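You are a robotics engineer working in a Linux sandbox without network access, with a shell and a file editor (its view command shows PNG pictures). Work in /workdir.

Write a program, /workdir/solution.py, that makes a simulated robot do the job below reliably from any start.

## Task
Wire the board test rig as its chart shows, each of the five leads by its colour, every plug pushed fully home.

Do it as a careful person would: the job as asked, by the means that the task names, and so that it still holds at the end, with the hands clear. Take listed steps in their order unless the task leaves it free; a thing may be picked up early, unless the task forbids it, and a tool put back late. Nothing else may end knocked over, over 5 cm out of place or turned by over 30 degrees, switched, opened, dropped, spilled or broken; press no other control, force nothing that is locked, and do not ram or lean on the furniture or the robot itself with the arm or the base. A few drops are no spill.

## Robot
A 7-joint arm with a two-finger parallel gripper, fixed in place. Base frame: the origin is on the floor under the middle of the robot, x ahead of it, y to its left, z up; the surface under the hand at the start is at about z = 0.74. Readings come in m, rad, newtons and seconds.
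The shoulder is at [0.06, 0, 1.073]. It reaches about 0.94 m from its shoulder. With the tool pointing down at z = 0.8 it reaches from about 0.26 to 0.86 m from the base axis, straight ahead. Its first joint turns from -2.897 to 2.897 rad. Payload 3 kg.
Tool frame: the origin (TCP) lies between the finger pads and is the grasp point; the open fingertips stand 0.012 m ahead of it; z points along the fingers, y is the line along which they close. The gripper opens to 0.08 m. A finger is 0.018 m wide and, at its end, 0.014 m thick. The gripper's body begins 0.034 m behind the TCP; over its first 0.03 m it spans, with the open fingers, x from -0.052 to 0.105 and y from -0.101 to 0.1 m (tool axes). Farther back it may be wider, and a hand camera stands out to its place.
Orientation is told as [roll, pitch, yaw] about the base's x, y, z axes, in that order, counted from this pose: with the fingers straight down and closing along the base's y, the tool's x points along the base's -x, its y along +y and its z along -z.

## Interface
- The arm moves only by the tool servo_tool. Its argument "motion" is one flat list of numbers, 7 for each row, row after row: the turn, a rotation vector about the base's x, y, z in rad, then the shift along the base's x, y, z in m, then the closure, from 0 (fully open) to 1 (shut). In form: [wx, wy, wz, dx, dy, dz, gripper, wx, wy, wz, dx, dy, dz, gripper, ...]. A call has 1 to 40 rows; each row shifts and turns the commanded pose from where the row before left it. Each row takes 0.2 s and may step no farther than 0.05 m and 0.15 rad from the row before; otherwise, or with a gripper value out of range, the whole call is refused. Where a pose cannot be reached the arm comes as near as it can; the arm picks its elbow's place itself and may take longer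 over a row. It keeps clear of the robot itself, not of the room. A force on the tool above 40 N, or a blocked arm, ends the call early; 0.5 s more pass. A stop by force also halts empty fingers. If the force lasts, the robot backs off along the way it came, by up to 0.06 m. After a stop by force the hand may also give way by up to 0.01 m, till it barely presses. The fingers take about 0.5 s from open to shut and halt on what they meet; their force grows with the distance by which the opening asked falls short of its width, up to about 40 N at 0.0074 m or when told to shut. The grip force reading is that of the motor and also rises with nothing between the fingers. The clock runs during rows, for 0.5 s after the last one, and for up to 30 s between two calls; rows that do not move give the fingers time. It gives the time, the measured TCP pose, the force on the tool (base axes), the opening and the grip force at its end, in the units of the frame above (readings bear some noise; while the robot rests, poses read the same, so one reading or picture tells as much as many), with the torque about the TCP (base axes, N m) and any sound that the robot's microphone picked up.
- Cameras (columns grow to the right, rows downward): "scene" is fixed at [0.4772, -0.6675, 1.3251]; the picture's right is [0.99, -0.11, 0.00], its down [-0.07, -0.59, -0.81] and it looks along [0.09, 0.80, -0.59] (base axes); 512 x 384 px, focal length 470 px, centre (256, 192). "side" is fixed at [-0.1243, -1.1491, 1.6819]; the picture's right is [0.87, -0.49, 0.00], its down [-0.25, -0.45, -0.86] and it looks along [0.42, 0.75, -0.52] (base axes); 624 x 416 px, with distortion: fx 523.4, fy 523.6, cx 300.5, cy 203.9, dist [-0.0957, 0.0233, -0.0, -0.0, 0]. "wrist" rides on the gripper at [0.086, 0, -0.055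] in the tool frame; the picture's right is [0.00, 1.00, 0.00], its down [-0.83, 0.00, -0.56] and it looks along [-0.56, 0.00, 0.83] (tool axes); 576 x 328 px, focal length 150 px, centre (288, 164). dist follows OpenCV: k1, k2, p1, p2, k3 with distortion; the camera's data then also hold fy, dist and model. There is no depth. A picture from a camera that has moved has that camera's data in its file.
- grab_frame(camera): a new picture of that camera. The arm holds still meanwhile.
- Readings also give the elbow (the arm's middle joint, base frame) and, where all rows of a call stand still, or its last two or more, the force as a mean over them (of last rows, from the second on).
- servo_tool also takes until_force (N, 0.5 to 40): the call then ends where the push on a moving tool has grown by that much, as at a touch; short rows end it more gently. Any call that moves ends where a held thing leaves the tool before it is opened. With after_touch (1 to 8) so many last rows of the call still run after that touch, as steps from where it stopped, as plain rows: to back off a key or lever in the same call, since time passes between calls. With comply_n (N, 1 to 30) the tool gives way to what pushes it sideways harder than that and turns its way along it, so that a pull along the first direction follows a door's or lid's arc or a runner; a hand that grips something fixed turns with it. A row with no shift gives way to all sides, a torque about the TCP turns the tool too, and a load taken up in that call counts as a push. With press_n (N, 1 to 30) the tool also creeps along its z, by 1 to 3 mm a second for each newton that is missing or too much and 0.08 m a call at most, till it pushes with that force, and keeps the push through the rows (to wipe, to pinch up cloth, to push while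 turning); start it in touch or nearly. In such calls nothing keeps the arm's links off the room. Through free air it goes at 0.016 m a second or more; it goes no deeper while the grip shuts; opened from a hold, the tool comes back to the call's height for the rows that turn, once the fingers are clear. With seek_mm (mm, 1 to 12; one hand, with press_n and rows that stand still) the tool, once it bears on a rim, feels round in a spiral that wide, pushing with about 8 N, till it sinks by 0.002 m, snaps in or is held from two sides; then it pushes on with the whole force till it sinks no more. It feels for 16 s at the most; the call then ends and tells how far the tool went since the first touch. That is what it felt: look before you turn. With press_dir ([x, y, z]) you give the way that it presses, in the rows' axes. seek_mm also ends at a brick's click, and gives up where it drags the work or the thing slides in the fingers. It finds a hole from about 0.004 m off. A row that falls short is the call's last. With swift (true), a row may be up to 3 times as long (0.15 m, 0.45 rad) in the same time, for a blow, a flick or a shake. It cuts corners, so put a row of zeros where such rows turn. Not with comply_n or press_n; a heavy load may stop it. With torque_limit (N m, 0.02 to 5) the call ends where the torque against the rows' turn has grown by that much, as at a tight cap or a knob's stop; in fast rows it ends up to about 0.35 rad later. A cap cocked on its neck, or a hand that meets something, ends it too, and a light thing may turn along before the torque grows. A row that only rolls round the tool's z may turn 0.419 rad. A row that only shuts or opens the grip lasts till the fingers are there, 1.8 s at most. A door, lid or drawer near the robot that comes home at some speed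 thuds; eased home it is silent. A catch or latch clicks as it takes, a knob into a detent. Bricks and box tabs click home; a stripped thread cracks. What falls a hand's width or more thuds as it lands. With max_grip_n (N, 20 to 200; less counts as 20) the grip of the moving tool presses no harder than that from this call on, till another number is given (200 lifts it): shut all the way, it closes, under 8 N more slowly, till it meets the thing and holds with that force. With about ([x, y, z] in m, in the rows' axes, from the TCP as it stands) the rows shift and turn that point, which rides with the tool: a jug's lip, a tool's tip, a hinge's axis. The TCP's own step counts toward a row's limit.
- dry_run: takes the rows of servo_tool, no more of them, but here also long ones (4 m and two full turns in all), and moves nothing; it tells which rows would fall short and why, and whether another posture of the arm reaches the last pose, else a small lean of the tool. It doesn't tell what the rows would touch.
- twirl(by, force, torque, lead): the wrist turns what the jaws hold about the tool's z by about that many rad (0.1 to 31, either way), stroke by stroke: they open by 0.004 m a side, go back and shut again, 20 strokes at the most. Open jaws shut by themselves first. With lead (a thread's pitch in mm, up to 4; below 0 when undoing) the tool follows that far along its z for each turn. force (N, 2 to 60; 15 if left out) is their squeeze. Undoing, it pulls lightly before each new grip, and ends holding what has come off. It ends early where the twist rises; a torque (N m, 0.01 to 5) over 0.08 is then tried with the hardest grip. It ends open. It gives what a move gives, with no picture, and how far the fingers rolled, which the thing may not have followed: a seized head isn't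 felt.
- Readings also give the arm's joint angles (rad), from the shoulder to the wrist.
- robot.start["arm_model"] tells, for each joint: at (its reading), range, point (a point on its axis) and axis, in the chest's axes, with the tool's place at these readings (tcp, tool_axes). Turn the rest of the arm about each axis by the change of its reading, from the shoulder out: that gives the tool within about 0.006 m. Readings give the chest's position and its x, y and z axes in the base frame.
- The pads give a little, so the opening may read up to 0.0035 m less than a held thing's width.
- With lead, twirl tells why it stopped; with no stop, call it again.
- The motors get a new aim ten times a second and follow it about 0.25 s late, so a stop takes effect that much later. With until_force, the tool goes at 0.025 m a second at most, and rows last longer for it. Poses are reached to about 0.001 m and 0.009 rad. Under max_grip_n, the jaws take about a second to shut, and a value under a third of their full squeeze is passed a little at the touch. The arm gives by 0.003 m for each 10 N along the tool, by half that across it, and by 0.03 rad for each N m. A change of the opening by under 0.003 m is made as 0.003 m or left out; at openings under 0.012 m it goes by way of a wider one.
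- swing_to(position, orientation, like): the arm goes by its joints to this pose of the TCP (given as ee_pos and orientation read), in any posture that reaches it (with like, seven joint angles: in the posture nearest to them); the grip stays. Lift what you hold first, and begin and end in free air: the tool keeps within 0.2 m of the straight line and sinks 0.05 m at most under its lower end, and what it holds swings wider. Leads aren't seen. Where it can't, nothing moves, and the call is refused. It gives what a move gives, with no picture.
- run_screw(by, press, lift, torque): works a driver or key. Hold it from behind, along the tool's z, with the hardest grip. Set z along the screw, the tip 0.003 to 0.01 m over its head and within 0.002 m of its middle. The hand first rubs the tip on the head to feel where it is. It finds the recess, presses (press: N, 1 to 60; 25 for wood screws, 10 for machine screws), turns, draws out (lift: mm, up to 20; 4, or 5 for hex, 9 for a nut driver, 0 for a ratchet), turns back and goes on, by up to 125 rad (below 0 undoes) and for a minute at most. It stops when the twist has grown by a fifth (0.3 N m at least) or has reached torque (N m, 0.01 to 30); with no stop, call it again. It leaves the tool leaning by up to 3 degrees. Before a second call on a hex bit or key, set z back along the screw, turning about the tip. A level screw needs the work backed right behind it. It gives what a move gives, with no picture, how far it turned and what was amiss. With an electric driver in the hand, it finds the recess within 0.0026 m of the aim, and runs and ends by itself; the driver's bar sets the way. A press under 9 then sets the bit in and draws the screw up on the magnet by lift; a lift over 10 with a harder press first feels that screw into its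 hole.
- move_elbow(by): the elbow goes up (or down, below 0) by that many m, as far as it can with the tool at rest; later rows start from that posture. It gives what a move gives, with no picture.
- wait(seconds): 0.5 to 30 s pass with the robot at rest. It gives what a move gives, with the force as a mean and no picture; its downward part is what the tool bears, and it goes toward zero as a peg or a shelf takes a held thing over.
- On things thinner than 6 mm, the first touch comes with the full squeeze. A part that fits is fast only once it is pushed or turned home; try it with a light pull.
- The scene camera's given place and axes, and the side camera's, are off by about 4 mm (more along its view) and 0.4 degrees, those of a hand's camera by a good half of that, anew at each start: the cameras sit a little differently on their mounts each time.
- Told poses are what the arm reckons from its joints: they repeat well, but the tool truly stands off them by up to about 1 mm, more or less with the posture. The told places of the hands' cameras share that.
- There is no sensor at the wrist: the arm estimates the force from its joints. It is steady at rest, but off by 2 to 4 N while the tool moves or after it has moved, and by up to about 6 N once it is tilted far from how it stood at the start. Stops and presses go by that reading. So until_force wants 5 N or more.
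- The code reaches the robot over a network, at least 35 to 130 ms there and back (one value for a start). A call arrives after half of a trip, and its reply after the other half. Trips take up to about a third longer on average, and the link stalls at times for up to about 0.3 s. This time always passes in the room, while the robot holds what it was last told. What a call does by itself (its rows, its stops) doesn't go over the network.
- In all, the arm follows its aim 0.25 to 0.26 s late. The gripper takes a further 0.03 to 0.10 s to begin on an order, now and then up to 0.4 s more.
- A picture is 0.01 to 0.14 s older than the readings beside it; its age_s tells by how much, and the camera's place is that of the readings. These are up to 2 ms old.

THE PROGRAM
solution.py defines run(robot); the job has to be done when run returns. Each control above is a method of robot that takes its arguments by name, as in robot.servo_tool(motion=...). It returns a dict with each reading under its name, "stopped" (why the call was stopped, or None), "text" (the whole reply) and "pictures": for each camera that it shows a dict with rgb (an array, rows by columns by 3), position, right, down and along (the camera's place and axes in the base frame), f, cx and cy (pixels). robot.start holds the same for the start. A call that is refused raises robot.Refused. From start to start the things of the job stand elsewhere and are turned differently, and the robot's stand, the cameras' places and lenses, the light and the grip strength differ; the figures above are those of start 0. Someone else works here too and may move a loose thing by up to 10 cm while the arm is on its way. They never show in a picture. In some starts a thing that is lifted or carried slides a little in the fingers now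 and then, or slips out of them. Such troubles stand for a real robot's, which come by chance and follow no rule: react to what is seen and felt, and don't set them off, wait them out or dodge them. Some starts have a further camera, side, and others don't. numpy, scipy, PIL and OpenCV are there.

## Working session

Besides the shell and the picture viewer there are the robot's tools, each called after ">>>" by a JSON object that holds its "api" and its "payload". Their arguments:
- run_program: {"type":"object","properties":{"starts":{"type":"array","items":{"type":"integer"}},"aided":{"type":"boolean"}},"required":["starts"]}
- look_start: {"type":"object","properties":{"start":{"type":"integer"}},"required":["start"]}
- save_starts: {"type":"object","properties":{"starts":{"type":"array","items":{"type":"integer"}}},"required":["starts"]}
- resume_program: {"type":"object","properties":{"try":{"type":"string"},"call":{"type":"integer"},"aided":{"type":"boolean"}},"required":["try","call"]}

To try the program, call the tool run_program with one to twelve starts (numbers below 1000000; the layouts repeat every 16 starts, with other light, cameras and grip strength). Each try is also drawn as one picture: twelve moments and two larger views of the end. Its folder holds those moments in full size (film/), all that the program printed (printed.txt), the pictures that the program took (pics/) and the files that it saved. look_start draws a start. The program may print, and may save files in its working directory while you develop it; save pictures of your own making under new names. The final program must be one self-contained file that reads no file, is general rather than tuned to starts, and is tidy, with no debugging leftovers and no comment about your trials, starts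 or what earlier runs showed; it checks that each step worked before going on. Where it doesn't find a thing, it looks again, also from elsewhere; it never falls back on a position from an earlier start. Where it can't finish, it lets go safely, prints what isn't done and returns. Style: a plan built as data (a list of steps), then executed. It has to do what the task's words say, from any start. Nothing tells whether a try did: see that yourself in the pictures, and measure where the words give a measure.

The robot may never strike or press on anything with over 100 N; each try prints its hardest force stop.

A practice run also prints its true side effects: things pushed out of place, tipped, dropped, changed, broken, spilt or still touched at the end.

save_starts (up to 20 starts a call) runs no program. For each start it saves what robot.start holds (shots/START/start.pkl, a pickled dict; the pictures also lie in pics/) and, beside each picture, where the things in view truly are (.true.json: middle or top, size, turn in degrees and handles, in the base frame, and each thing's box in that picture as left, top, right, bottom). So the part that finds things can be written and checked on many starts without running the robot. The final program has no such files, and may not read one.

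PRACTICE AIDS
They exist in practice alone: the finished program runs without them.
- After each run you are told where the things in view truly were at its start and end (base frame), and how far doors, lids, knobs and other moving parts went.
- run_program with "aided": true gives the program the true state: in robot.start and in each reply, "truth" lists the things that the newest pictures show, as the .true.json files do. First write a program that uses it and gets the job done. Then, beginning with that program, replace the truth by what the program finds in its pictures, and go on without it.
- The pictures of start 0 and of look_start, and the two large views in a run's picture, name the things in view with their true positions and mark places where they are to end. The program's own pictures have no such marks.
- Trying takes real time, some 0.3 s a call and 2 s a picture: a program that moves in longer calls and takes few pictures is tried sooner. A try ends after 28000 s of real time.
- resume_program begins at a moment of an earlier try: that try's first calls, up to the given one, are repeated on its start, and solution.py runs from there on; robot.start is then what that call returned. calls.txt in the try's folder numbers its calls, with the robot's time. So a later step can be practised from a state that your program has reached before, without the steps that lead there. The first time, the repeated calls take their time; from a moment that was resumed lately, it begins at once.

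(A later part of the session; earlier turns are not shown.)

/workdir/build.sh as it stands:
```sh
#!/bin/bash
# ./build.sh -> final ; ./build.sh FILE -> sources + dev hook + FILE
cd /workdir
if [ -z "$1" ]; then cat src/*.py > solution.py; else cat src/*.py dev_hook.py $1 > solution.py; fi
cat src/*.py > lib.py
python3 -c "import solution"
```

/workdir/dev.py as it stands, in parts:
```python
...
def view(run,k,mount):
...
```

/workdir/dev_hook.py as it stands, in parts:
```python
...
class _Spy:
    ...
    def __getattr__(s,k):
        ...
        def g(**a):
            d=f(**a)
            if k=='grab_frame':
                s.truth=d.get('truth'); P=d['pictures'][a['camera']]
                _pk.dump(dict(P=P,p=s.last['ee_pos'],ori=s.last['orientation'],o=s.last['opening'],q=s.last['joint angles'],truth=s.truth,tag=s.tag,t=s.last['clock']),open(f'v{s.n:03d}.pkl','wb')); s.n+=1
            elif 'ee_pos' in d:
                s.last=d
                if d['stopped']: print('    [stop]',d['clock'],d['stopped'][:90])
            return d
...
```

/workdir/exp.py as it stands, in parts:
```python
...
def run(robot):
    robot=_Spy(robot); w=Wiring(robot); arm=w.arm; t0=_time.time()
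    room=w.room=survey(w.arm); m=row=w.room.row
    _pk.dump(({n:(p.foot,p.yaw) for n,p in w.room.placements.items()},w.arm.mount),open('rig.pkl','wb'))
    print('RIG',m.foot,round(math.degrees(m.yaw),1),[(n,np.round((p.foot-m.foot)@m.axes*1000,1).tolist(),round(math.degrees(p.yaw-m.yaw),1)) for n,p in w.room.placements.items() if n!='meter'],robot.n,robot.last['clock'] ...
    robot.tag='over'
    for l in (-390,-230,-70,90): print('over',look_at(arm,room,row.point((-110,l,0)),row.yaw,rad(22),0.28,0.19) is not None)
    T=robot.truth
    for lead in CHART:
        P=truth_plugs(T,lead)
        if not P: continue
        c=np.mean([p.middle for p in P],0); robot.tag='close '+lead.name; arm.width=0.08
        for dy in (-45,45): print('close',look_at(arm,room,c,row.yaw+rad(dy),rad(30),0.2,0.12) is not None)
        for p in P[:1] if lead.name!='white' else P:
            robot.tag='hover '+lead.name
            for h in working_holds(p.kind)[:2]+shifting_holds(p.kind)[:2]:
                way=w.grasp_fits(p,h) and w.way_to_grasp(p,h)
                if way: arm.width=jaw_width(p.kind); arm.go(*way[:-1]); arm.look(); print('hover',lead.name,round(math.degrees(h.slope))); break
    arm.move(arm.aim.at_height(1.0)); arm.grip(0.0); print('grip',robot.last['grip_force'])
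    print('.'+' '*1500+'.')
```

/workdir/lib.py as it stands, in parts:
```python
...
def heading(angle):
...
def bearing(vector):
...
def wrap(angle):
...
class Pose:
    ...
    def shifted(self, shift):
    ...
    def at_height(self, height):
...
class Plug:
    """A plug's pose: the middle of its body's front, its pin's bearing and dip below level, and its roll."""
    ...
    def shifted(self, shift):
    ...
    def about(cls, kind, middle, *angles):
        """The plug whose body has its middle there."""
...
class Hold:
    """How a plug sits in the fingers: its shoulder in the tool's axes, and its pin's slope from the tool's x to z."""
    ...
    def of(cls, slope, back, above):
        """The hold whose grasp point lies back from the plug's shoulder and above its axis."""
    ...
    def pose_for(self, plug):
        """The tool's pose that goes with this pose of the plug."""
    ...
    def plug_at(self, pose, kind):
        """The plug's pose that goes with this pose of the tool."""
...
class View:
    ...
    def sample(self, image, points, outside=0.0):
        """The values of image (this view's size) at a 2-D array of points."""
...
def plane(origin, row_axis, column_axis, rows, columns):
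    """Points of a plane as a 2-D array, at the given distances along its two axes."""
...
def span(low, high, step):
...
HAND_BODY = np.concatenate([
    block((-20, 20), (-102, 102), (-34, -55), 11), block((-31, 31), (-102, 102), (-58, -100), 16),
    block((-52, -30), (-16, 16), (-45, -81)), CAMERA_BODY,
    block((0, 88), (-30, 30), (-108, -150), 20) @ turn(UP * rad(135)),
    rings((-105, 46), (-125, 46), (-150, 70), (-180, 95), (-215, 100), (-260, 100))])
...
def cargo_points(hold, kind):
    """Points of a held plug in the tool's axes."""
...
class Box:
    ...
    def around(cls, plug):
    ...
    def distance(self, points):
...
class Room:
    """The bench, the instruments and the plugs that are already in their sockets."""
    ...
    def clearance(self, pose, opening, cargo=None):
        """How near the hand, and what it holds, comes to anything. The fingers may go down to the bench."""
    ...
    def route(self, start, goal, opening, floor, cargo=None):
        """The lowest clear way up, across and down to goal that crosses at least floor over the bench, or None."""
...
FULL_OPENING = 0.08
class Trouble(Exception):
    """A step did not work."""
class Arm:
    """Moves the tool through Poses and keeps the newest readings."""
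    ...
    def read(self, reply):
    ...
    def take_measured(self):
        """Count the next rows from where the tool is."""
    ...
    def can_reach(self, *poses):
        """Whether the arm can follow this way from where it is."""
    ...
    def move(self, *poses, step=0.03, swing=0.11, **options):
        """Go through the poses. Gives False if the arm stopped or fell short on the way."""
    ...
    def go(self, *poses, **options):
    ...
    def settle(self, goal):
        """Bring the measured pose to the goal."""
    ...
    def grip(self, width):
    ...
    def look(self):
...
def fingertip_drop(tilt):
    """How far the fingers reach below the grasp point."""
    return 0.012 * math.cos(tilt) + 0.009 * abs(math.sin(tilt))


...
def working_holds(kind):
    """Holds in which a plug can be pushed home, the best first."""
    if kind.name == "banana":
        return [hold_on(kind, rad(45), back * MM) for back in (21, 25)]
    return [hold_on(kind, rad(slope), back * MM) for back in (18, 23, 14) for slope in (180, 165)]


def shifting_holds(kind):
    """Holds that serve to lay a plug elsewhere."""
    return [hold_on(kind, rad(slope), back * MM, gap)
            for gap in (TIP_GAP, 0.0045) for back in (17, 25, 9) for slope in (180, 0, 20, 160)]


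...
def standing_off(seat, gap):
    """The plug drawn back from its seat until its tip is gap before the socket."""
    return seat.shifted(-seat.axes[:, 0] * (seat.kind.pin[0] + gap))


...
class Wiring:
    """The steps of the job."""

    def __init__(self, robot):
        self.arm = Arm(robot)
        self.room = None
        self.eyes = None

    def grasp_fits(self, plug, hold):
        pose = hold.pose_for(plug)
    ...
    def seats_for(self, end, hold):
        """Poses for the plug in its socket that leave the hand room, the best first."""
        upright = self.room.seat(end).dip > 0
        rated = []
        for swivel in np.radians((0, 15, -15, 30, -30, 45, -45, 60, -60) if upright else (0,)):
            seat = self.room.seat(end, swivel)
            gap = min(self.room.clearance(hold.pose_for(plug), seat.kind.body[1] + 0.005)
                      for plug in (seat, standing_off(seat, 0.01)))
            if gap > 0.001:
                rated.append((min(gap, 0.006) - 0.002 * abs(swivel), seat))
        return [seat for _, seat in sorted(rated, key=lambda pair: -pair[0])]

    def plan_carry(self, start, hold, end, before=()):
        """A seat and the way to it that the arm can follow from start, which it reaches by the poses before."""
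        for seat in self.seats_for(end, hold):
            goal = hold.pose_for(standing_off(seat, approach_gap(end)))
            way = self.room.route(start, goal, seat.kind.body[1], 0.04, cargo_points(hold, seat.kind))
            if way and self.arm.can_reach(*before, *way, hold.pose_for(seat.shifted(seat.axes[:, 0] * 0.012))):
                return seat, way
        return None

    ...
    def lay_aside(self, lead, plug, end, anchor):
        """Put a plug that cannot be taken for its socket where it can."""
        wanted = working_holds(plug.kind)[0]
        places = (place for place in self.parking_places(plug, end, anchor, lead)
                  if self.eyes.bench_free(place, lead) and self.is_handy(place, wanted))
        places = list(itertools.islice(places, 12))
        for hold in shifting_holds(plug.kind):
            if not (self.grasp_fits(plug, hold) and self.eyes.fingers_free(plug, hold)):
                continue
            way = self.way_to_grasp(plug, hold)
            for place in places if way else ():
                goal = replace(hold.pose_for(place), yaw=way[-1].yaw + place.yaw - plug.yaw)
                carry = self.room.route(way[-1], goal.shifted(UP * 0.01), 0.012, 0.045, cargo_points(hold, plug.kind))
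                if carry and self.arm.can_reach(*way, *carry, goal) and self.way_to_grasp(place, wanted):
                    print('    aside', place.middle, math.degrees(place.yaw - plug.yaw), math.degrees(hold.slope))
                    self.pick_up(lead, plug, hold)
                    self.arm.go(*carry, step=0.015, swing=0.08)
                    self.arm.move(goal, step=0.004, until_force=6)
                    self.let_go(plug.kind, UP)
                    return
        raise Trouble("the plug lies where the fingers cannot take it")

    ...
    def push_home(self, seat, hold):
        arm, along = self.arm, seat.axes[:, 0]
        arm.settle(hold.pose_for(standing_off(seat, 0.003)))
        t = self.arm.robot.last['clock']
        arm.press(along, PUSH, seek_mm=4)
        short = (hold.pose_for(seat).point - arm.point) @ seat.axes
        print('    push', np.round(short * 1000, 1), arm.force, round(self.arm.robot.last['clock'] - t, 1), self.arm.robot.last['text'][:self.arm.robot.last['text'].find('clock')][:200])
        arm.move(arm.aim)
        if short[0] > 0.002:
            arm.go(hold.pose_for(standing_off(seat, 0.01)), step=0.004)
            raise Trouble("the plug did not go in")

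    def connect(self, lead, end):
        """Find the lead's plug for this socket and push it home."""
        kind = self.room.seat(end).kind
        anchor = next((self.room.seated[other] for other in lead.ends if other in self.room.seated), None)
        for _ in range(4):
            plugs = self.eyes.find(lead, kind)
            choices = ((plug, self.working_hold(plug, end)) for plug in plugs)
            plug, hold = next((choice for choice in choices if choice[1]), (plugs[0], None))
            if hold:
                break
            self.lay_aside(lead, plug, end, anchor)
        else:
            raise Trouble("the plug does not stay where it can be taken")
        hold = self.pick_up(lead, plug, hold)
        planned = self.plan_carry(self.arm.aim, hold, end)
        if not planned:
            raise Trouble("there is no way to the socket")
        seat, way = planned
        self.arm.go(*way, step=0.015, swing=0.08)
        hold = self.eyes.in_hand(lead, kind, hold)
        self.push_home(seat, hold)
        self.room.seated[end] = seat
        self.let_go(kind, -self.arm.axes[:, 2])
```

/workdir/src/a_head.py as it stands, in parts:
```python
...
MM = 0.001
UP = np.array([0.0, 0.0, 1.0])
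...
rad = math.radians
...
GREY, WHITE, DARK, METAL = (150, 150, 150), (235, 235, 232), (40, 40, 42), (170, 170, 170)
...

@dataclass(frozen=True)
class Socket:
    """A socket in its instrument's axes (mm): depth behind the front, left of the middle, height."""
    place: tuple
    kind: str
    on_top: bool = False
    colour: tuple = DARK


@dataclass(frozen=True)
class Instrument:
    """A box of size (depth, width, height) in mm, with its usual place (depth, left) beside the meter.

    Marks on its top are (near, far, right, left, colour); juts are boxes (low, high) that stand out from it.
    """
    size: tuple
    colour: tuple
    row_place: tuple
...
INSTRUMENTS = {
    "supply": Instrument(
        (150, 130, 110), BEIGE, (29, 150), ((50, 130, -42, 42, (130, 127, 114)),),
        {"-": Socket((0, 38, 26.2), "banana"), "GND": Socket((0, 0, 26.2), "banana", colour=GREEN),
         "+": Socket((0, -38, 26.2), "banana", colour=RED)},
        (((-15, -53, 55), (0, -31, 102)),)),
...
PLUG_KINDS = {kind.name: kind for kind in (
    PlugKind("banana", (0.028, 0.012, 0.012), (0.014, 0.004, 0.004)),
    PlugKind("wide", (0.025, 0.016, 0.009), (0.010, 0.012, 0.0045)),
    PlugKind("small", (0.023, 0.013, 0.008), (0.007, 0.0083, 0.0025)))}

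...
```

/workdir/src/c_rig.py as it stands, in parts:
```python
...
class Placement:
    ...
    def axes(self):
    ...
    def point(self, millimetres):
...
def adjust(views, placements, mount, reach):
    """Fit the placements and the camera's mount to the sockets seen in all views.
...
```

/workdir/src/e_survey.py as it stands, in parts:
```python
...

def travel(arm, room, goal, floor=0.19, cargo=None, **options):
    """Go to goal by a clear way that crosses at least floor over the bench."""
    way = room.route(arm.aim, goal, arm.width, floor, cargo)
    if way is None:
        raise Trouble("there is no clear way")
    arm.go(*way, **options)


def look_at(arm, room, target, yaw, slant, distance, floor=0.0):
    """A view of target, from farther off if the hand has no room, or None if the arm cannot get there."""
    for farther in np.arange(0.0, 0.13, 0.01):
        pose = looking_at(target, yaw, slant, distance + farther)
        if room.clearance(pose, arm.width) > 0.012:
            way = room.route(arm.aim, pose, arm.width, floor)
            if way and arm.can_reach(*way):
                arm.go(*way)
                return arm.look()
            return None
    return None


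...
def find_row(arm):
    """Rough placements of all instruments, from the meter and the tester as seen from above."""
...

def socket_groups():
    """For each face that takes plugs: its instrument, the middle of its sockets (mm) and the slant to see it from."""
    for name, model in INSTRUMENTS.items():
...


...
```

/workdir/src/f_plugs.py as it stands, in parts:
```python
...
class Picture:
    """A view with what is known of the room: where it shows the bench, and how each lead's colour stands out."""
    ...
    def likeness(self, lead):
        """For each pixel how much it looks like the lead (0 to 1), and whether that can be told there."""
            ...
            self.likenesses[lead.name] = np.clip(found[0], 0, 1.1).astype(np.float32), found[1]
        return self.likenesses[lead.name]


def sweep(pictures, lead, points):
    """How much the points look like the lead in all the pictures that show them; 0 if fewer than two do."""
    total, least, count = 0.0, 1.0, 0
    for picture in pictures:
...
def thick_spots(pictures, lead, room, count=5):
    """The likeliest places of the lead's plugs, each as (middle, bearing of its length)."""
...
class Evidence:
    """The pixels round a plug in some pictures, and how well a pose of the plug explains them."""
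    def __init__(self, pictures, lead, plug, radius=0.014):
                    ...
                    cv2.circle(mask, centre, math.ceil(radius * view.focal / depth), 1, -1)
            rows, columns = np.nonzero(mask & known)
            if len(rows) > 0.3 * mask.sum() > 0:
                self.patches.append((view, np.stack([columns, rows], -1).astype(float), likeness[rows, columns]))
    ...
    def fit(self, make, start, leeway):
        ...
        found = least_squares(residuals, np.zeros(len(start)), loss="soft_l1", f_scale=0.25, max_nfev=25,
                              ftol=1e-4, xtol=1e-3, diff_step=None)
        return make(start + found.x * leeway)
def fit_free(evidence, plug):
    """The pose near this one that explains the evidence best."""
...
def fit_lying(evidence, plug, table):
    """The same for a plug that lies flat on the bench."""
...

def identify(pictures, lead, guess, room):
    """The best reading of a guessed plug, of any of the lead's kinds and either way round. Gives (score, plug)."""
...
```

```bash
cd /workdir && python3 - <<'E'
s=open('src/a_head.py').read()
s=s.replace("(0.028, 0.012, 0.012)","(0.028, 0.0111, 0.0111)").replace("(0.025, 0.016, 0.009)","(0.025, 0.0151, 0.0083)").replace("(0.023, 0.013, 0.008)","(0.024, 0.012, 0.0073)")
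a=s.index('@dataclass(frozen=True)\nclass Lead')
s=s[:a]+'''@dataclass(frozen=True)
class Lead:
    """A lead's colour, its length (m), and the two sockets that the chart gives it."""
    name: str
    colour: tuple
    length: float
    ends: tuple


CHART = {lead.name: lead for lead in (
    Lead("black", DARK, 0.52, (("supply", "-"), ("board", "BAT-"))),
    Lead("red", (173, 49, 45), 0.31, (("supply", "+"), ("meter", "A"))),
    Lead("yellow", (203, 165, 37), 0.34, (("meter", "COM"), ("board", "BAT+"))),
    Lead("blue", (58, 88, 157), 0.32, (("board", "USB"), ("tester", "OUT"))),
    Lead("white", WHITE, 0.32, (("tester", "IN"), ("hub", "5V"))))}

'''
open('src/a_head.py','w').write(s)

s=open('src/e_survey.py').read()
a=s.index('def socket_groups'); 
s=s[:a]+'''def socket_views(names, sides):
    """For each face that takes plugs: its instrument, its sockets' middle (mm), and a side and slant to see it from."""
    for name in names:
        model = INSTRUMENTS[name]
        for on_top in (True, False):
            places = [socket.place for socket in model.sockets.values() if socket.on_top == on_top]
            slant = 34 if on_top else 62 if model.size[2] > 60 else 50
            angles = [(side, slant) for side in sides] + ([(150, 0), (0, 55)] if on_top else [])
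            for side, slant in angles if places else ():
                yield name, np.mean(places, axis=0), rad(side), rad(slant)


def survey(arm):
    """Measure every instrument by its sockets, and with them the camera's mount."""
    room, views = Room(find_row(arm)), []
    wanted = list(INSTRUMENTS)
    for sides in ((-22, 22), (0, -35, 35), (-10, 10)):
        for name, middle, side, slant in socket_views(wanted, sides):
            placement = room.placements[name]
            views.append(look_at(arm, room, placement.point(middle), placement.yaw + side, slant, 0.135))
        placements = room.placements
        for reach in (9, 3):
            placements, arm.mount, counts = adjust([view for view in views if view], placements, arm.mount, reach)
        room = Room(placements)
        wanted = [name for name, count in counts.items() if count < 4]
        if not wanted:
            return room
    raise Trouble("the sockets of these were not found: " + ", ".join(wanted))

'''
a=s.index('def travel'); b=s.index('def look_at'); s=s[:a]+s[b:]
open('src/e_survey.py','w').write(s)

s=open('src/f_plugs.py').read()
s=s.replace('''        return self.likenesses[lead.name]

''','''        return self.likenesses[lead.name]

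    def any_of(self, leads):
        return np.max([likeness * known for likeness, known in map(self.likeness, leads)], axis=0)

''')
s=s.replace('''            rows, columns = np.nonzero(mask & known)
''','''            hidden = picture.any_of(other for other in CHART.values() if other != lead and other.colour != DARK) > 0.6
            rows, columns = np.nonzero(mask & known & ~hidden)
''').replace("other.colour != DARK)","other.colour not in (DARK, WHITE))")
s=s.replace(''', diff_step=None)''',')')
a=s.index('def identify')
s=s[:a]+'''def read_plug(evidence, guesses, table):
    """The best fit from any of the guesses, flat on the bench if that serves as well. Gives (score, plug)."""
    free = max((fit_free(evidence, guess) for guess in guesses), key=evidence.score)
    lying = max((fit_lying(evidence, replace(free, kind=kind), table) for kind in {guess.kind for guess in guesses}),
                key=evidence.score)
    plug = lying if evidence.score(lying) > evidence.score(free) - 0.025 else free
    plug = replace(plug, roll=wrap(2 * plug.roll) / 2)
    if plug.kind.name == "banana":
        plug = replace(plug, roll=wrap(4 * plug.roll) / 4)
    return evidence.score(plug), plug


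def identify(pictures, lead, guess, kinds, table):
    """The best reading of a guessed plug, of any of the kinds and either way round. Gives (score, plug)."""
    plug = fit_free(Evidence(pictures, lead, guess, 0.017), guess)
    guesses = [Plug.about(kind, plug.middle, *angles) for kind in kinds
               for angles in ((plug.yaw, plug.dip), (plug.yaw + math.pi, -plug.dip))]
    return read_plug(Evidence(pictures, lead, plug), guesses, table)

'''
open('src/f_plugs.py','w').write(s)
E
cat > src/g_eyes.py <<'E'

OVERVIEWS = (
    [((-80, left, 0), 0, 22) for left in (-390, -230, -70, 90)],
    [((depth, left, 0), side, 25) for left, side in ((-420, 40), (-220, -30), (-20, 30), (200, -30))
     for depth in (-20, -230)])


class Eyes:
    """Finds plugs with the wrist camera, and remembers the newest pictures of the bench."""

    def __init__(self, arm, room):
        self.arm, self.room = arm, room
        self.wide, self.near = [], []

    def pictures(self, sights, distance, floor):
        """Pictures of (target, side, slant) in turn, as far as the arm can take them."""
        self.arm.width = FULL_OPENING
        views = [look_at(self.arm, self.room, target, self.room.row.yaw + rad(side), rad(slant), distance, floor)
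                 for target, side, slant in sights]
        return [Picture(view, self.room) for view in views if view]

    def is_loose(self, plug):
        """Whether this is neither a plug in its socket nor a socket's coloured ring."""
        sockets = [self.room.seat((name, socket)) for name, model in INSTRUMENTS.items() for socket in model.sockets]
        return (all(np.linalg.norm(plug.middle - seat.middle) > 0.014 for seat in self.room.seated.values())
                and all(np.linalg.norm(plug.middle - seat.shoulder) > 0.011 for seat in sockets))

    def candidates(self, lead, kinds):
        readings = [identify(self.wide, lead, Plug.about(kinds[0], middle, yaw), kinds[:1], self.room.table)
                    for middle, yaw in thick_spots(self.wide, lead, self.room)]
        kept = []
        for score, plug in sorted(readings, key=lambda reading: -reading[0]):
            if score > 0.5 and self.is_loose(plug) and all(np.linalg.norm(plug.middle - other.middle) > 0.012
                                                           for other in kept):
                kept.append(plug)
        return kept

    def find(self, lead):
        """The lead's loose plugs: the likeliest one, and the other if the same close pictures show it."""
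        kinds = [self.room.seat(end).kind for end in lead.ends if end not in self.room.seated]
        for sights in OVERVIEWS:
            sights = [(self.room.row.point(place), side, slant) for place, side, slant in sights]
            if np.linalg.norm(sights[0][0] - self.arm.point) > np.linalg.norm(sights[-1][0] - self.arm.point):
                sights.reverse()
            self.wide = self.pictures(sights, 0.28, 0.19)
            guesses = self.candidates(lead, kinds)[:4]
            for first in guesses:
                group = [guess for guess in guesses if np.linalg.norm(guess.middle - first.middle) < 0.07][:len(kinds)]
                target = np.mean([guess.middle for guess in group], axis=0)
                self.near = self.pictures([(target, -45, 30), (target, 0, 8), (target, 45, 30)], 0.2, 0.12)
                pictures = self.near if len(self.near) > 1 else self.near + self.wide
                readings = [identify(pictures, lead, guess, set(kinds), self.room.table) for guess in group]
                for score, plug in readings: self.arm.robot.note(lead, plug, f'find {score:.2f}')
                plugs = [plug for score, plug in readings if score > 0.62 and self.is_loose(plug)]
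                if plugs:
                    return plugs
        raise Trouble("the plug was not found")

    def confirm(self, lead, plug):
        """Look at the plug from just above it. Gives its pose, if it still lies where it was seen."""
        picture = Picture(self.arm.look(), self.room)
        alone = Evidence([picture], lead, plug)
        self.arm.robot.note(lead, plug, f'confirm {alone.score(plug):.2f}')
        if alone.patches and alone.score(plug) < 0.4:
            raise Trouble("the plug is no longer where it was")
        score, plug = read_plug(Evidence(self.near + [picture], lead, plug), [plug], self.room.table)
        self.arm.robot.note(lead, plug, f'refit {score:.2f}')
        return plug

    def clutter(self, pictures, points):
        """Which of the points (a 2-D array) all the pictures show as taken by some lead."""
        least, count = 1.0, 0
        for picture in pictures:
            shown = picture.view.sample(picture.bench.astype(np.float32), points) > 0.7
            value = picture.view.sample(picture.any_of(CHART.values()), points)
            least, count = np.minimum(least, np.where(shown, value, 1.0)), count + shown
        return (least > 0.45) & (count >= 2)

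    def in_fingers_way(self, plug, hold):
        """How many square millimetres of other leads lie where the fingers would come down and close."""
        pose = hold.pose_for(plug)
        ahead, left = heading(pose.yaw), pose.axes[:, 1]
        corners = pose.point + np.array([(x, 0, z) for x in (-0.009, 0.009) for z in (0.012, -0.02)]) @ pose.axes.T
        lowest = corners[corners[:, 2].argmin()]
        beside = span(plug.kind.body[1] / 2 + 0.003, jaw_width(plug.kind) / 2 + 0.015, MM)
        area = 0
        for height in (0.002, 0.007, 0.014, 0.024):
            rise = self.room.table + height + 0.003 - lowest[2]
            if rise > 0:
                level = [(corner - pose.point) @ ahead for corner in corners if corner[2] < lowest[2] + rise]
                along = span(min(level) - min(rise, 0.005), max(level) + min(rise, 0.005), MM)
                origin = np.array([*pose.point[:2], self.room.table + height])
                points = plane(origin, ahead, left, along, np.concatenate([-beside, beside]))
                area = max(area, int(self.clutter(self.near, points).sum()))
        return area

    def bench_free(self, place, plug):
        """Whether no lead, the given plug aside, lies round this place."""
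        points = plane(place.middle * (1, 1, 0) + UP * (self.room.table + 0.003), place.axes[:, 0], place.axes[:, 1],
                       span(-0.026, 0.03, 0.002), span(-0.03, 0.03, 0.002))
        others = Box.around(plug).distance(points) > 0.006
        return (self.clutter(self.wide, points) & others).sum() < 4

E
python3 - <<'E'
s=open('/workdir/src/f_plugs.py').read()
s=s.replace('''    def any_of(self, leads):
        return np.max([likeness * known for likeness, known in map(self.likeness, leads)], axis=0)
''','''    def any_of(self, leads):
        names = tuple(lead.name for lead in leads)
        if names not in self.likenesses:
            self.likenesses[names] = np.max([np.multiply(*self.likeness(CHART[name])) for name in names], axis=0)
        return self.likenesses[names]
''')
open('/workdir/src/f_plugs.py','w').write(s)
E
cat > src/h_job.py <<'E'

# ---------------------------------------------------------------- handling plugs

TIP_GAP = 0.0012
OVER_CABLES = 0.0045
HOVER = 0.04
PROBES = ((0, 0), (0, 1.5), (0, -1.5), (1.4, 0), (-1.4, 0), (0, 3), (0, -3), (1.4, 2), (-1.4, -2), (-1.4, 2), (1.4, -2))


def fingertip_drop(tilt):
    """How far the fingers reach below the grasp point."""
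    return 0.012 * math.cos(tilt) + 0.009 * abs(math.sin(tilt))


def hold_on(kind, slope, back, tip_gap=TIP_GAP):
    """The hold (degrees, mm) that takes a lying plug with the fingertips tip_gap over the bench."""
    tilt = rad(min(slope, 180 - slope))
    return Hold.of(rad(slope), back * MM, fingertip_drop(tilt) + tip_gap - kind.body[2] / 2)


def working_holds(kind):
    """Holds in which a plug can be pushed home, the best first."""
    if kind.name == "banana":
        return [hold_on(kind, 45, back) for back in (20, 24)]
    return [hold_on(kind, slope, back) for back in (15, 19) for slope in (180, 165)]


def shifting_holds(kind):
    """Holds that serve to lay a plug elsewhere."""
    return [hold_on(kind, slope, back, gap)
            for gap in (TIP_GAP, OVER_CABLES) for back in (14, 22, 5) for slope in (180, 0, 20, 160)]


def jaw_width(kind):
    return kind.body[1] + 0.009


def standing_off(seat, gap):
    """The plug drawn back from its seat until its tip is gap before the socket."""
    return seat.shifted(-seat.axes[:, 0] * (seat.kind.pin[0] + gap))


def approach_gap(end):
    return 0.03 if INSTRUMENTS[end[0]].size[2] > 60 else 0.015


class Wiring:
    """The steps of the job."""

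    def __init__(self, robot):
        self.arm = Arm(robot)
        self.room = self.eyes = None

    def survey(self):
        self.room = survey(self.arm)
        self.eyes = Eyes(self.arm, self.room)

    # planning

    def grasp_fits(self, plug, hold):
        pose = hold.pose_for(plug)
        return min(self.room.clearance(pose.shifted(UP * rise), jaw_width(plug.kind)) for rise in (0, HOVER)) > 0.003

    def way_to_grasp(self, plug, hold):
        grasp = hold.pose_for(plug)
        way = self.room.route(self.arm.aim, grasp.shifted(UP * HOVER), jaw_width(plug.kind), 0.15)
        return way + [grasp] if way and self.arm.can_reach(*way, grasp) else None

    def seats_for(self, end, hold):
        """Poses for the plug in its socket that leave the hand room, the best first."""
        upright = self.room.seat(end).dip > 0
        rated = []
        for swivel in np.radians((0, 15, -15, 30, -30, 45, -45, 60, -60) if upright else (0,)):
            seat = self.room.seat(end, swivel)
            gap = min(self.room.clearance(hold.pose_for(plug), seat.kind.body[1] + 0.005)
                      for plug in (seat, standing_off(seat, 0.01)))
            if gap > 0.001:
                rated.append((min(gap, 0.004) - 0.002 * abs(swivel), seat))
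        return [seat for _, seat in sorted(rated, key=lambda pair: -pair[0])]

    def plan_carry(self, lead, start, hold, end, before=()):
        """A seat and the way to it that the arm can follow from start, which it reaches by the poses before."""
        for seat in self.seats_for(end, hold):
            goal = hold.pose_for(standing_off(seat, approach_gap(end)))
            far = np.linalg.norm(goal.point - start.point) > 0.25 and lead.length > 0.4 and seat.dip > 0
            way = self.room.route(start, goal, seat.kind.body[1], 0.16 if far else 0.04, cargo_points(hold, seat.kind))
            if way and self.arm.can_reach(*before, *way, hold.pose_for(seat.shifted(seat.axes[:, 0] * 0.012))):
                return seat, way
        return None

    def working_grasp(self, lead, plugs, ends):
        """A plug, a hold in which it can be both picked up and pushed home, and its socket; or None."""
        for end, plug in itertools.product(ends, plugs):
            for hold in working_holds(plug.kind) if plug.kind == self.room.seat(end).kind else ():
                if not self.grasp_fits(plug, hold): print('      nofit'); continue
                c = self.eyes.in_fingers_way(plug, hold)
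                if c >= 10: print('      clutter', c); continue
                way = self.way_to_grasp(plug, hold)
                if way and self.plan_carry(lead, way[-1], hold, end, way):
                    return plug, hold, end
                print('      noreach', bool(way))
        return None

    def shifting_grasp(self, plugs):
        """The plug and hold that meet the least of other leads."""
        rated = []
        for plug in plugs:
            for rank, hold in enumerate(shifting_holds(plug.kind)):
                if self.grasp_fits(plug, hold):
                    pose = hold.pose_for(plug)
                    twist = max(0.0, abs(pose.yaw - bearing(pose.point) - rad(45)) - rad(90))
                    rated.append((self.eyes.in_fingers_way(plug, hold) + 0.6 * rank + 5 * twist, plug, hold))
        for c, plug, hold in sorted(rated, key=lambda entry: entry[0]):
            if self.way_to_grasp(plug, hold):
                print('    shift grasp', round(c), round(math.degrees(hold.slope)), hold.shoulder * 1000)
                return plug, hold
        raise Trouble("the plug lies where the fingers cannot take it")

    def is_handy(self, place):
        """Whether a plug that lies there can be picked up for its socket."""
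        pose = working_holds(place.kind)[0].pose_for(place)
        outward = math.cos(pose.yaw - bearing(pose.point)) * math.sin(pose.tilt)
        wrist = np.linalg.norm(pose.point[:2]) - 0.2 * outward
        return (abs(pose.yaw - bearing(pose.point) - rad(45)) < rad(125) and 0.42 < wrist < 0.78
                and self.room.gap(pose.point + HAND_BODY @ pose.axes.T) > 0.025)

    def parking_places(self, lead, plug, near):
        """Poses on the free bench in which the plug could be picked up for its socket, the nearest first."""
        anchors = [self.room.seated[end].point(-0.06) for end in lead.ends if end in self.room.seated]
        rated = []
        for depth, left, swing in itertools.product(range(-270, -80, 30), range(-480, 331, 30), range(-150, 181, 30)):
            middle = self.room.row.point((depth, left, 0)) + UP * plug.kind.body[2] / 2
            rear = middle - heading(plug.yaw + rad(swing)) * 0.05
            stretch = max((np.linalg.norm(rear - anchor) - (lead.length - 0.1) for anchor in anchors), default=-1.0)
            if stretch < 0:
                cost = 0.5 * np.linalg.norm(middle - plug.middle) + np.linalg.norm(middle - near) + 0.001 * abs(swing)
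                rated.append((cost, middle, plug.yaw + rad(swing)))
        for _, middle, yaw in sorted(rated, key=lambda entry: entry[0]):
            place = Plug.about(plug.kind, middle, yaw)
            if self.is_handy(place) and self.eyes.bench_free(place, plug):
                yield place

    # skills

    def pick_up(self, lead, plug, hold):
        """Grip the plug. Gives how it sits in the fingers, and whether they reach far enough down its sides."""
        arm, kind = self.arm, plug.kind
        way = self.way_to_grasp(plug, hold)
        if not way:
            raise Trouble("there is no way to the plug")
        arm.width = jaw_width(kind) + 0.004 * abs(math.sin(2 * plug.roll))
        arm.go(*way[:-1])
        arm.robot.tag = 'hover ' + lead.name
        plug = self.eyes.confirm(lead, plug)
        grasp = hold.pose_for(plug)
        grasp = grasp.shifted(UP * max(0.0, self.room.table + TIP_GAP - fingertips(grasp)))
        arm.go(grasp.shifted(UP * HOVER))
        arm.go(grasp.shifted(UP * 0.015), step=0.01)
        arm.settle(grasp.shifted(UP * 0.008))
        deep = True
        if fingertips(grasp) < self.room.table + 0.003:
            arm.move(grasp.shifted(-UP * 0.007), step=0.002, until_force=5)
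            print('    touch', round((fingertips(arm.pose) - self.room.table) * 1000, 1))
            deep = fingertips(arm.pose) < self.room.table + 0.0025
            grasp = grasp.at_height(arm.point[2] + TIP_GAP - 0.0004)
        elif not arm.move(grasp, step=0.002, until_force=6):
            grasp, deep = grasp.at_height(arm.point[2] + 0.001), False
        if fingertips(grasp) > plug.middle[2] + kind.body[2] / 2 - 0.002:
            raise Trouble("the fingers did not get down beside the plug")
        arm.settle(grasp)
        arm.grip(0.0)
        print('    grip', arm.opening, arm.robot.last['grip_force'])
        if abs(arm.opening - kind.body[1]) > 0.0015:
            raise Trouble("the fingers did not close on the plug alone")
        return Hold(arm.axes.T @ (plug.shoulder - arm.point) * (1, 0, 1), hold.slope), deep

    def let_go(self, retreat):
        self.arm.grip(self.arm.opening + 0.006)
        self.arm.go(self.arm.aim.shifted(retreat * 0.03), step=0.008)
        self.arm.go(self.arm.aim.shifted(retreat * 0.03 + UP * 0.02), step=0.015)

    def lay_down(self, lead, plug, hold, near):
        """Lay the held plug on a free place of the bench from which it can be taken for its socket."""
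        arm, start = self.arm, self.arm.aim
        for place in itertools.islice(self.parking_places(lead, plug, near), 60):
            goal = replace(hold.pose_for(place), yaw=start.yaw + place.yaw - plug.yaw)
            goal = goal.shifted(UP * max(0.0, self.room.table + TIP_GAP - fingertips(goal)))
            if self.room.clearance(goal, jaw_width(plug.kind)) < 0.003:
                continue
            way = self.room.route(start, goal.shifted(UP * 0.01), arm.opening, 0.05, cargo_points(hold, plug.kind))
            if way and arm.can_reach(*way, goal):
                print('    aside', ((place.middle - self.room.row.foot) @ self.room.row.axes * 1000).round(), round(math.degrees(place.yaw - plug.yaw)))
                arm.go(*way, step=0.015, swing=0.08)
                arm.move(goal, step=0.004, until_force=6)
                return self.let_go(UP)
        raise Trouble("there is no free place to lay the plug")

    def press_in(self, seat, hold):
        """Push the plug along the socket's axis. Gives how far its pin is in."""
        arm, along, pin = self.arm, seat.axes[:, 0], seat.kind.pin[0]
        home, idle = hold.pose_for(seat).point, arm.force
        log = []
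        for _ in range(25):
            depth, force = pin - (home - arm.point) @ along, (idle - arm.force) @ along
            log.append(f'{depth * 1000:.1f}:{force:.0f}')
            wanted = 21 if depth > pin - 0.0015 or depth < 0.002 else 30
            if force > wanted or depth > pin + 0.003:
                break
            stride = np.clip((wanted + 2 - force) / 3000, 0.0007, 0.003)
            if not arm.move(arm.aim.shifted(along * stride)):
                break
        print('    push', ' '.join(log), '| side', ((arm.point - home) @ seat.axes * 1000).round(1)[1:], ((arm.force - idle) @ seat.axes).round()[1:])
        return depth

    def push_home(self, seat, hold):
        """Feel for the socket and push the plug home."""
        for left, above in PROBES:
            trial = seat.shifted(seat.axes @ (0.0, left * MM, above * MM))
            self.arm.settle(hold.pose_for(standing_off(trial, 0.003)))
            depth = self.press_in(trial, hold)
            if abs(depth - seat.kind.pin[0]) < 0.002:
                self.arm.take_measured()
                self.arm.move(self.arm.aim.shifted((self.arm.aim.point - self.arm.point)))
                return
            if depth > seat.kind.pin[0]:
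                break
            self.arm.go(hold.pose_for(standing_off(trial, 0.003)), step=0.005)
        self.arm.go(hold.pose_for(standing_off(seat, 0.012)), step=0.005)
        raise Trouble("the plug did not go in")

    # steps

    def connect(self, lead, ends):
        """Push one of the lead's loose plugs home in one of these sockets."""
        ends = [end for end in ends if end not in self.room.seated]
        sockets = self.room.seat(ends[0])
        near = self.room.row.point((-130, ((sockets.shoulder - self.room.row.foot) @ self.room.row.axes)[1] / MM, 0))
        for _ in range(5):
            self.arm.robot.tag = 'find ' + lead.name
            plugs = self.eyes.find(lead)
            working = self.working_grasp(lead, plugs, ends)
            plug, hold, end = working or (*self.shifting_grasp(plugs), None)
            hold, deep = self.pick_up(lead, plug, hold)
            carry = working and deep and self.plan_carry(lead, self.arm.aim, hold, end)
            if carry:
                seat, way = carry
                self.arm.go(*way, step=0.015, swing=0.08)
                self.arm.robot.tag = 'hand ' + lead.name; self.arm.look()
                self.arm.robot.note(lead, hold.plug_at(self.arm.pose, plug.kind), f'in hand {self.arm.opening} {end} swivel {math.degrees(wrap(2 * (seat.yaw - self.room.row.yaw)) / 2):.0f}')
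                self.push_home(seat, hold)
                self.room.seated[end] = seat
                self.arm.robot.tag = 'pushed ' + lead.name; self.arm.look()
                self.arm.robot.note(lead, seat, 'seated')
                return self.let_go(-self.arm.axes[:, 2])
            self.lay_down(lead, plug, hold, near)
        raise Trouble("the plug does not stay where it can be taken")

    def set_aside(self, lead, place):
        """Lay the lead's loose plug near this place (mm, in the row's axes), out of the other leads' way."""
        self.arm.robot.tag = 'find ' + lead.name
        plug, hold = self.shifting_grasp(self.eyes.find(lead))
        hold, _ = self.pick_up(lead, plug, hold)
        self.lay_down(lead, plug, hold, self.room.row.point(place))


def fingertips(pose):
    """The height of the fingers' lowest edge."""
    return pose.point[2] - fingertip_drop(pose.tilt)

E
cat > dev_truth.py <<'E'

def truth_plugs(truth,lead):
    out=[]
    for t in truth or ():
        if t['name'].startswith(lead.name) and 'plug' in t['name']:
            kind=PLUG_KINDS['banana' if 'banana' in t['name'] else 'wide' if 'wide' in t['name'] else 'small']
            p=Plug(kind,np.array(t['centre']),rad(t['yaw']+90),rad(90-t['tilt']))
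            out.append(p.shifted(p.axes[:,0]*(kind.body[0]+0.008-kind.pin[0])/2))
    return out
def centre(p): return p.point((p.kind.pin[0]-p.kind.body[0]-0.008)/2)
def _note(s,lead,p,txt):
    T=truth_plugs(s.truth,lead); row=s.w.room.row; out=''
    if T:
        t=min(T,key=lambda t:np.linalg.norm(centre(t)-centre(p)))
        out=f"true-est {((centre(t)-centre(p))@p.axes*1000).round(1).tolist()} yaw {math.degrees(wrap(t.yaw-p.yaw)):.0f} dip {math.degrees(t.dip):.0f}{'' if t.kind==p.kind else ' KIND'}"
    print(f"    {txt} {p.kind.name} {((p.middle-row.foot)@row.axes*1000).round().astype(int).tolist()} y{math.degrees(wrap(p.yaw-row.yaw)):.0f} d{math.degrees(p.dip):.0f} r{math.degrees(p.roll):.0f} #{s.n-1}",out)
E
cat > exp_job.py <<'E'

_Spy.note=_note
def run(robot):
    robot=_Spy(robot); w=robot.w=Wiring(robot); t0=_time.time()
    try:
        w.survey(); m=w.room.row
        _pk.dump(({n:(p.foot,p.yaw) for n,p in w.room.placements.items()},w.arm.mount),open('rig.pkl','wb'))
        print('RIG',m.foot,round(math.degrees(m.yaw),1),w.arm.mount*1000,robot.n,robot.last['clock'])
        C=CHART
        for f,name,arg in (('connect','black',C['black'].ends[:1]),('set_aside','black',(-150,290,0)),('connect','blue',C['blue'].ends),('connect','blue',C['blue'].ends),('connect','white',C['white'].ends),('connect','white',C['white'].ends),
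              ('connect','red',C['red'].ends[:1]),('connect','red',C['red'].ends[1:]),('connect','yellow',C['yellow'].ends[1:]),('connect','yellow',C['yellow'].ends[:1]),('connect','black',C['black'].ends[1:])):
            for k in range(3):
                print(f,name,robot.last['clock'],round(_time.time()-t0))
                try:
                    getattr(w,f)(C[name],arg); break
                except Trouble as e:
                    print('  TROUBLE',e); w.arm.grip(0.025); w.arm.move(w.arm.aim.shifted(UP*0.06))
        w.arm.move(w.arm.aim.at_height(1.0))
        print('DONE',len(w.room.seated),robot.last['clock'],round(_time.time()-t0))
    except Exception:
        import traceback; print(traceback.format_exc())
    print('.'+' '*1500+'.')
E
cat dev_truth.py exp_job.py > exp.py; sed -i "s/if d\['stopped'\]: print/if d['stopped'] and 'as much as was asked' not in d['stopped']: print/" dev_hook.py; ./build.sh exp.py
```

```text
(no output)
```

>>> {"api": "run_program", "payload": {"starts": [0], "aided": true}}

```text
start 0: the program ran to its end; ended at 214 s after 194 calls; force stops 0; side effects: none; picture: runs/013_start0/film.png
truly, at the start (base frame, m): red test lead middle [0.512, 0.359, 0.743]; red banana plug middle [0.489, 0.262, 0.746], turned 179.0 degrees; red banana plug middle [0.531, 0.261, 0.746], turned 179.0 degrees; yellow test lead middle [0.467, 0.023, 0.743]; yellow banana plug middle [0.458, 0.128, 0.746], turned -7.0 degrees; yellow banana plug middle [0.5, 0.123, 0.746], turned -7.0 degrees; black test lead middle [0.59, 0.277, 0.742]; black banana plug middle [0.601, 0.125, 0.746], turned -168.0 degrees; black banana plug middle [0.642, 0.134, 0.746], turned -168.0 degrees; white usb lead middle [0.462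, -0.226, 0.742]; white wide usb plug middle [0.474, -0.129, 0.744], turned -20.0 degrees; white small usb plug middle [0.514, -0.144, 0.744], turned -20.0 degrees; blue usb lead middle [0.569, -0.185, 0.742]; blue wide usb plug middle [0.583, -0.085, 0.744], turned -20.0 degrees; blue small usb plug middle [0.622, -0.099, 0.744], turned -20.0 degrees
truly, at the end (base frame, m): red test lead middle [0.512, 0.359, 0.743]; red banana plug middle [0.489, 0.262, 0.746], turned 179.0 degrees; red banana plug middle [0.531, 0.261, 0.746], turned 179.0 degrees; yellow test lead middle [0.467, 0.023, 0.743]; yellow banana plug middle [0.458, 0.128, 0.746], turned -7.0 degrees; yellow banana plug middle [0.5, 0.123, 0.746], turned -7.0 degrees; black test lead middle [0.611, 0.338, 0.746]; black banana plug middle [0.684, 0.378, 0.766], turned -90.0 degrees; black banana plug middle [0.641, 0.138, 0.746], turned -168.0 degrees; white usb lead middle [0.462, -0.226, 0.742]; white wide usb plug middle [0.474, -0.129, 0.744], turned -20.0 degrees; white small usb plug middle [0.514, -0.144, 0.744], turned -20.0 degrees; blue usb lead middle [0.569, -0.185, 0.742]; blue wide usb plug middle [0.583, -0.085, 0.744], turned -20.0 degrees; blue small usb plug middle [0.622, -0.099, 0.744], turned -20.0 degrees
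-150.   30.    6.] 0
    find 0.92 banana [-155, 21, 5] y-80 d0 r0 #33 true-est [1.3, 0.1, 0.5] yaw 0 dip 0
    confirm 0.91 banana [-155, 21, 5] y-80 d0 r0 #34 true-est [1.3, 0.1, 0.5] yaw 0 dip 0
    refit 0.92 banana [-155, 21, 5] y-80 d0 r0 #34 true-est [0.8, 0.0, 0.5] yaw 0 dip 0
    touch 0.2
    grip 0.0112 40.1
    in hand 0.0112 ('supply', '-') swivel -0 banana [-29, 188, 27] y-0 d0 r0 #35 true-est [1.3, 0.1, 0.9] yaw -1 dip 0
    push -3.3:0 -0.3:1 1.3:4 3.5:6 6.6:6 7.8:12 9.0:15 13.1:12 13.1:19 13.1:25 | side [ 0.4 -0.5] [-11.   3.]
    seated banana [15, 188, 26] y-0 d0 r0 #36 true-est [0.1, -0.1, -0.2] yaw 0 dip 0
  TROUBLE the arm fell short of its goal
connect black 213.6 77
Traceback (most recent call last):
  File "solution.py", line 1393, in run
    getattr(w,f)(C[name],arg); break
    ~~~~~~~~~~~~^^^^^^^^^^^^^
  File "solution.py", line 1312, in connect
    sockets = self.room.seat(ends[0])
                             ~~~~^^^
IndexError: list index out of range

.                                                                                                                                                                                                                                                                                                                                                                                                                                                                                                                                                                                                                                                                                                                                                                                                                                                                                                                                                                                                                                                                                                                                                                                                                                                                                                                                                                                                                                                          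                                                                                                  .
```

```bash
cd /workdir && cut -c1-200 runs/013_start0/printed.txt | head -150
```

```text
RIG [0.666  0.1901 0.7401] 0.0 [-1.2196 -0.1762 -0.8391  0.4962  3.1198 -0.8459] 19 85.2
connect black 85.2 24
    find 0.93 banana [-66, -61, 5] y-78 d0 r0 #25 true-est [1.2, 0.1, 0.5] yaw -0 dip 0
    find 0.90 banana [-24, -52, 5] y-78 d0 r0 #25 true-est [1.3, -0.6, 0.5] yaw -0 dip 0
      nofit
      nofit
      nofit
      nofit
    shift grasp 1 0 [14.    0.    7.65]
    confirm 0.89 banana [-66, -61, 5] y-78 d0 r0 #26 true-est [1.2, 0.1, 0.5] yaw -0 dip 0
    refit 0.91 banana [-66, -61, 5] y-78 d0 r0 #26 true-est [1.2, 0.1, 0.5] yaw 0 dip 0
    touch 0.3
    grip 0.0112 40.0
    aside [-150.   30.    6.] 0
    find 0.92 banana [-155, 21, 5] y-80 d0 r0 #33 true-est [1.3, 0.1, 0.5] yaw 0 dip 0
    confirm 0.91 banana [-155, 21, 5] y-80 d0 r0 #34 true-est [1.3, 0.1, 0.5] yaw 0 dip 0
    refit 0.92 banana [-155, 21, 5] y-80 d0 r0 #34 true-est [0.8, 0.0, 0.5] yaw 0 dip 0
    touch 0.2
    grip 0.0112 40.1
    in hand 0.0112 ('supply', '-') swivel -0 banana [-29, 188, 27] y-0 d0 r0 #35 true-est [1.3, 0.1, 0.9] yaw -1 dip 0
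    push -3.3:0 -0.3:1 1.3:4 3.5:6 6.6:6 7.8:12 9.0:15 13.1:12 13.1:19 13.1:25 | side [ 0.4 -0.5] [-11.   3.]
    seated banana [15, 188, 26] y-0 d0 r0 #36 true-est [0.1, -0.1, -0.2] yaw 0 dip 0
  TROUBLE the arm fell short of its goal
connect black 213.6 77
Traceback (most recent call last):
  File "solution.py", line 1393, in run
    getattr(w,f)(C[name],arg); break
    ~~~~~~~~~~~~^^^^^^^^^^^^^
  File "solution.py", line 1312, in connect
    sockets = self.room.seat(ends[0])
                             ~~~~^^^
IndexError: list index out of range

.                                                                                                                                                                                                       
```

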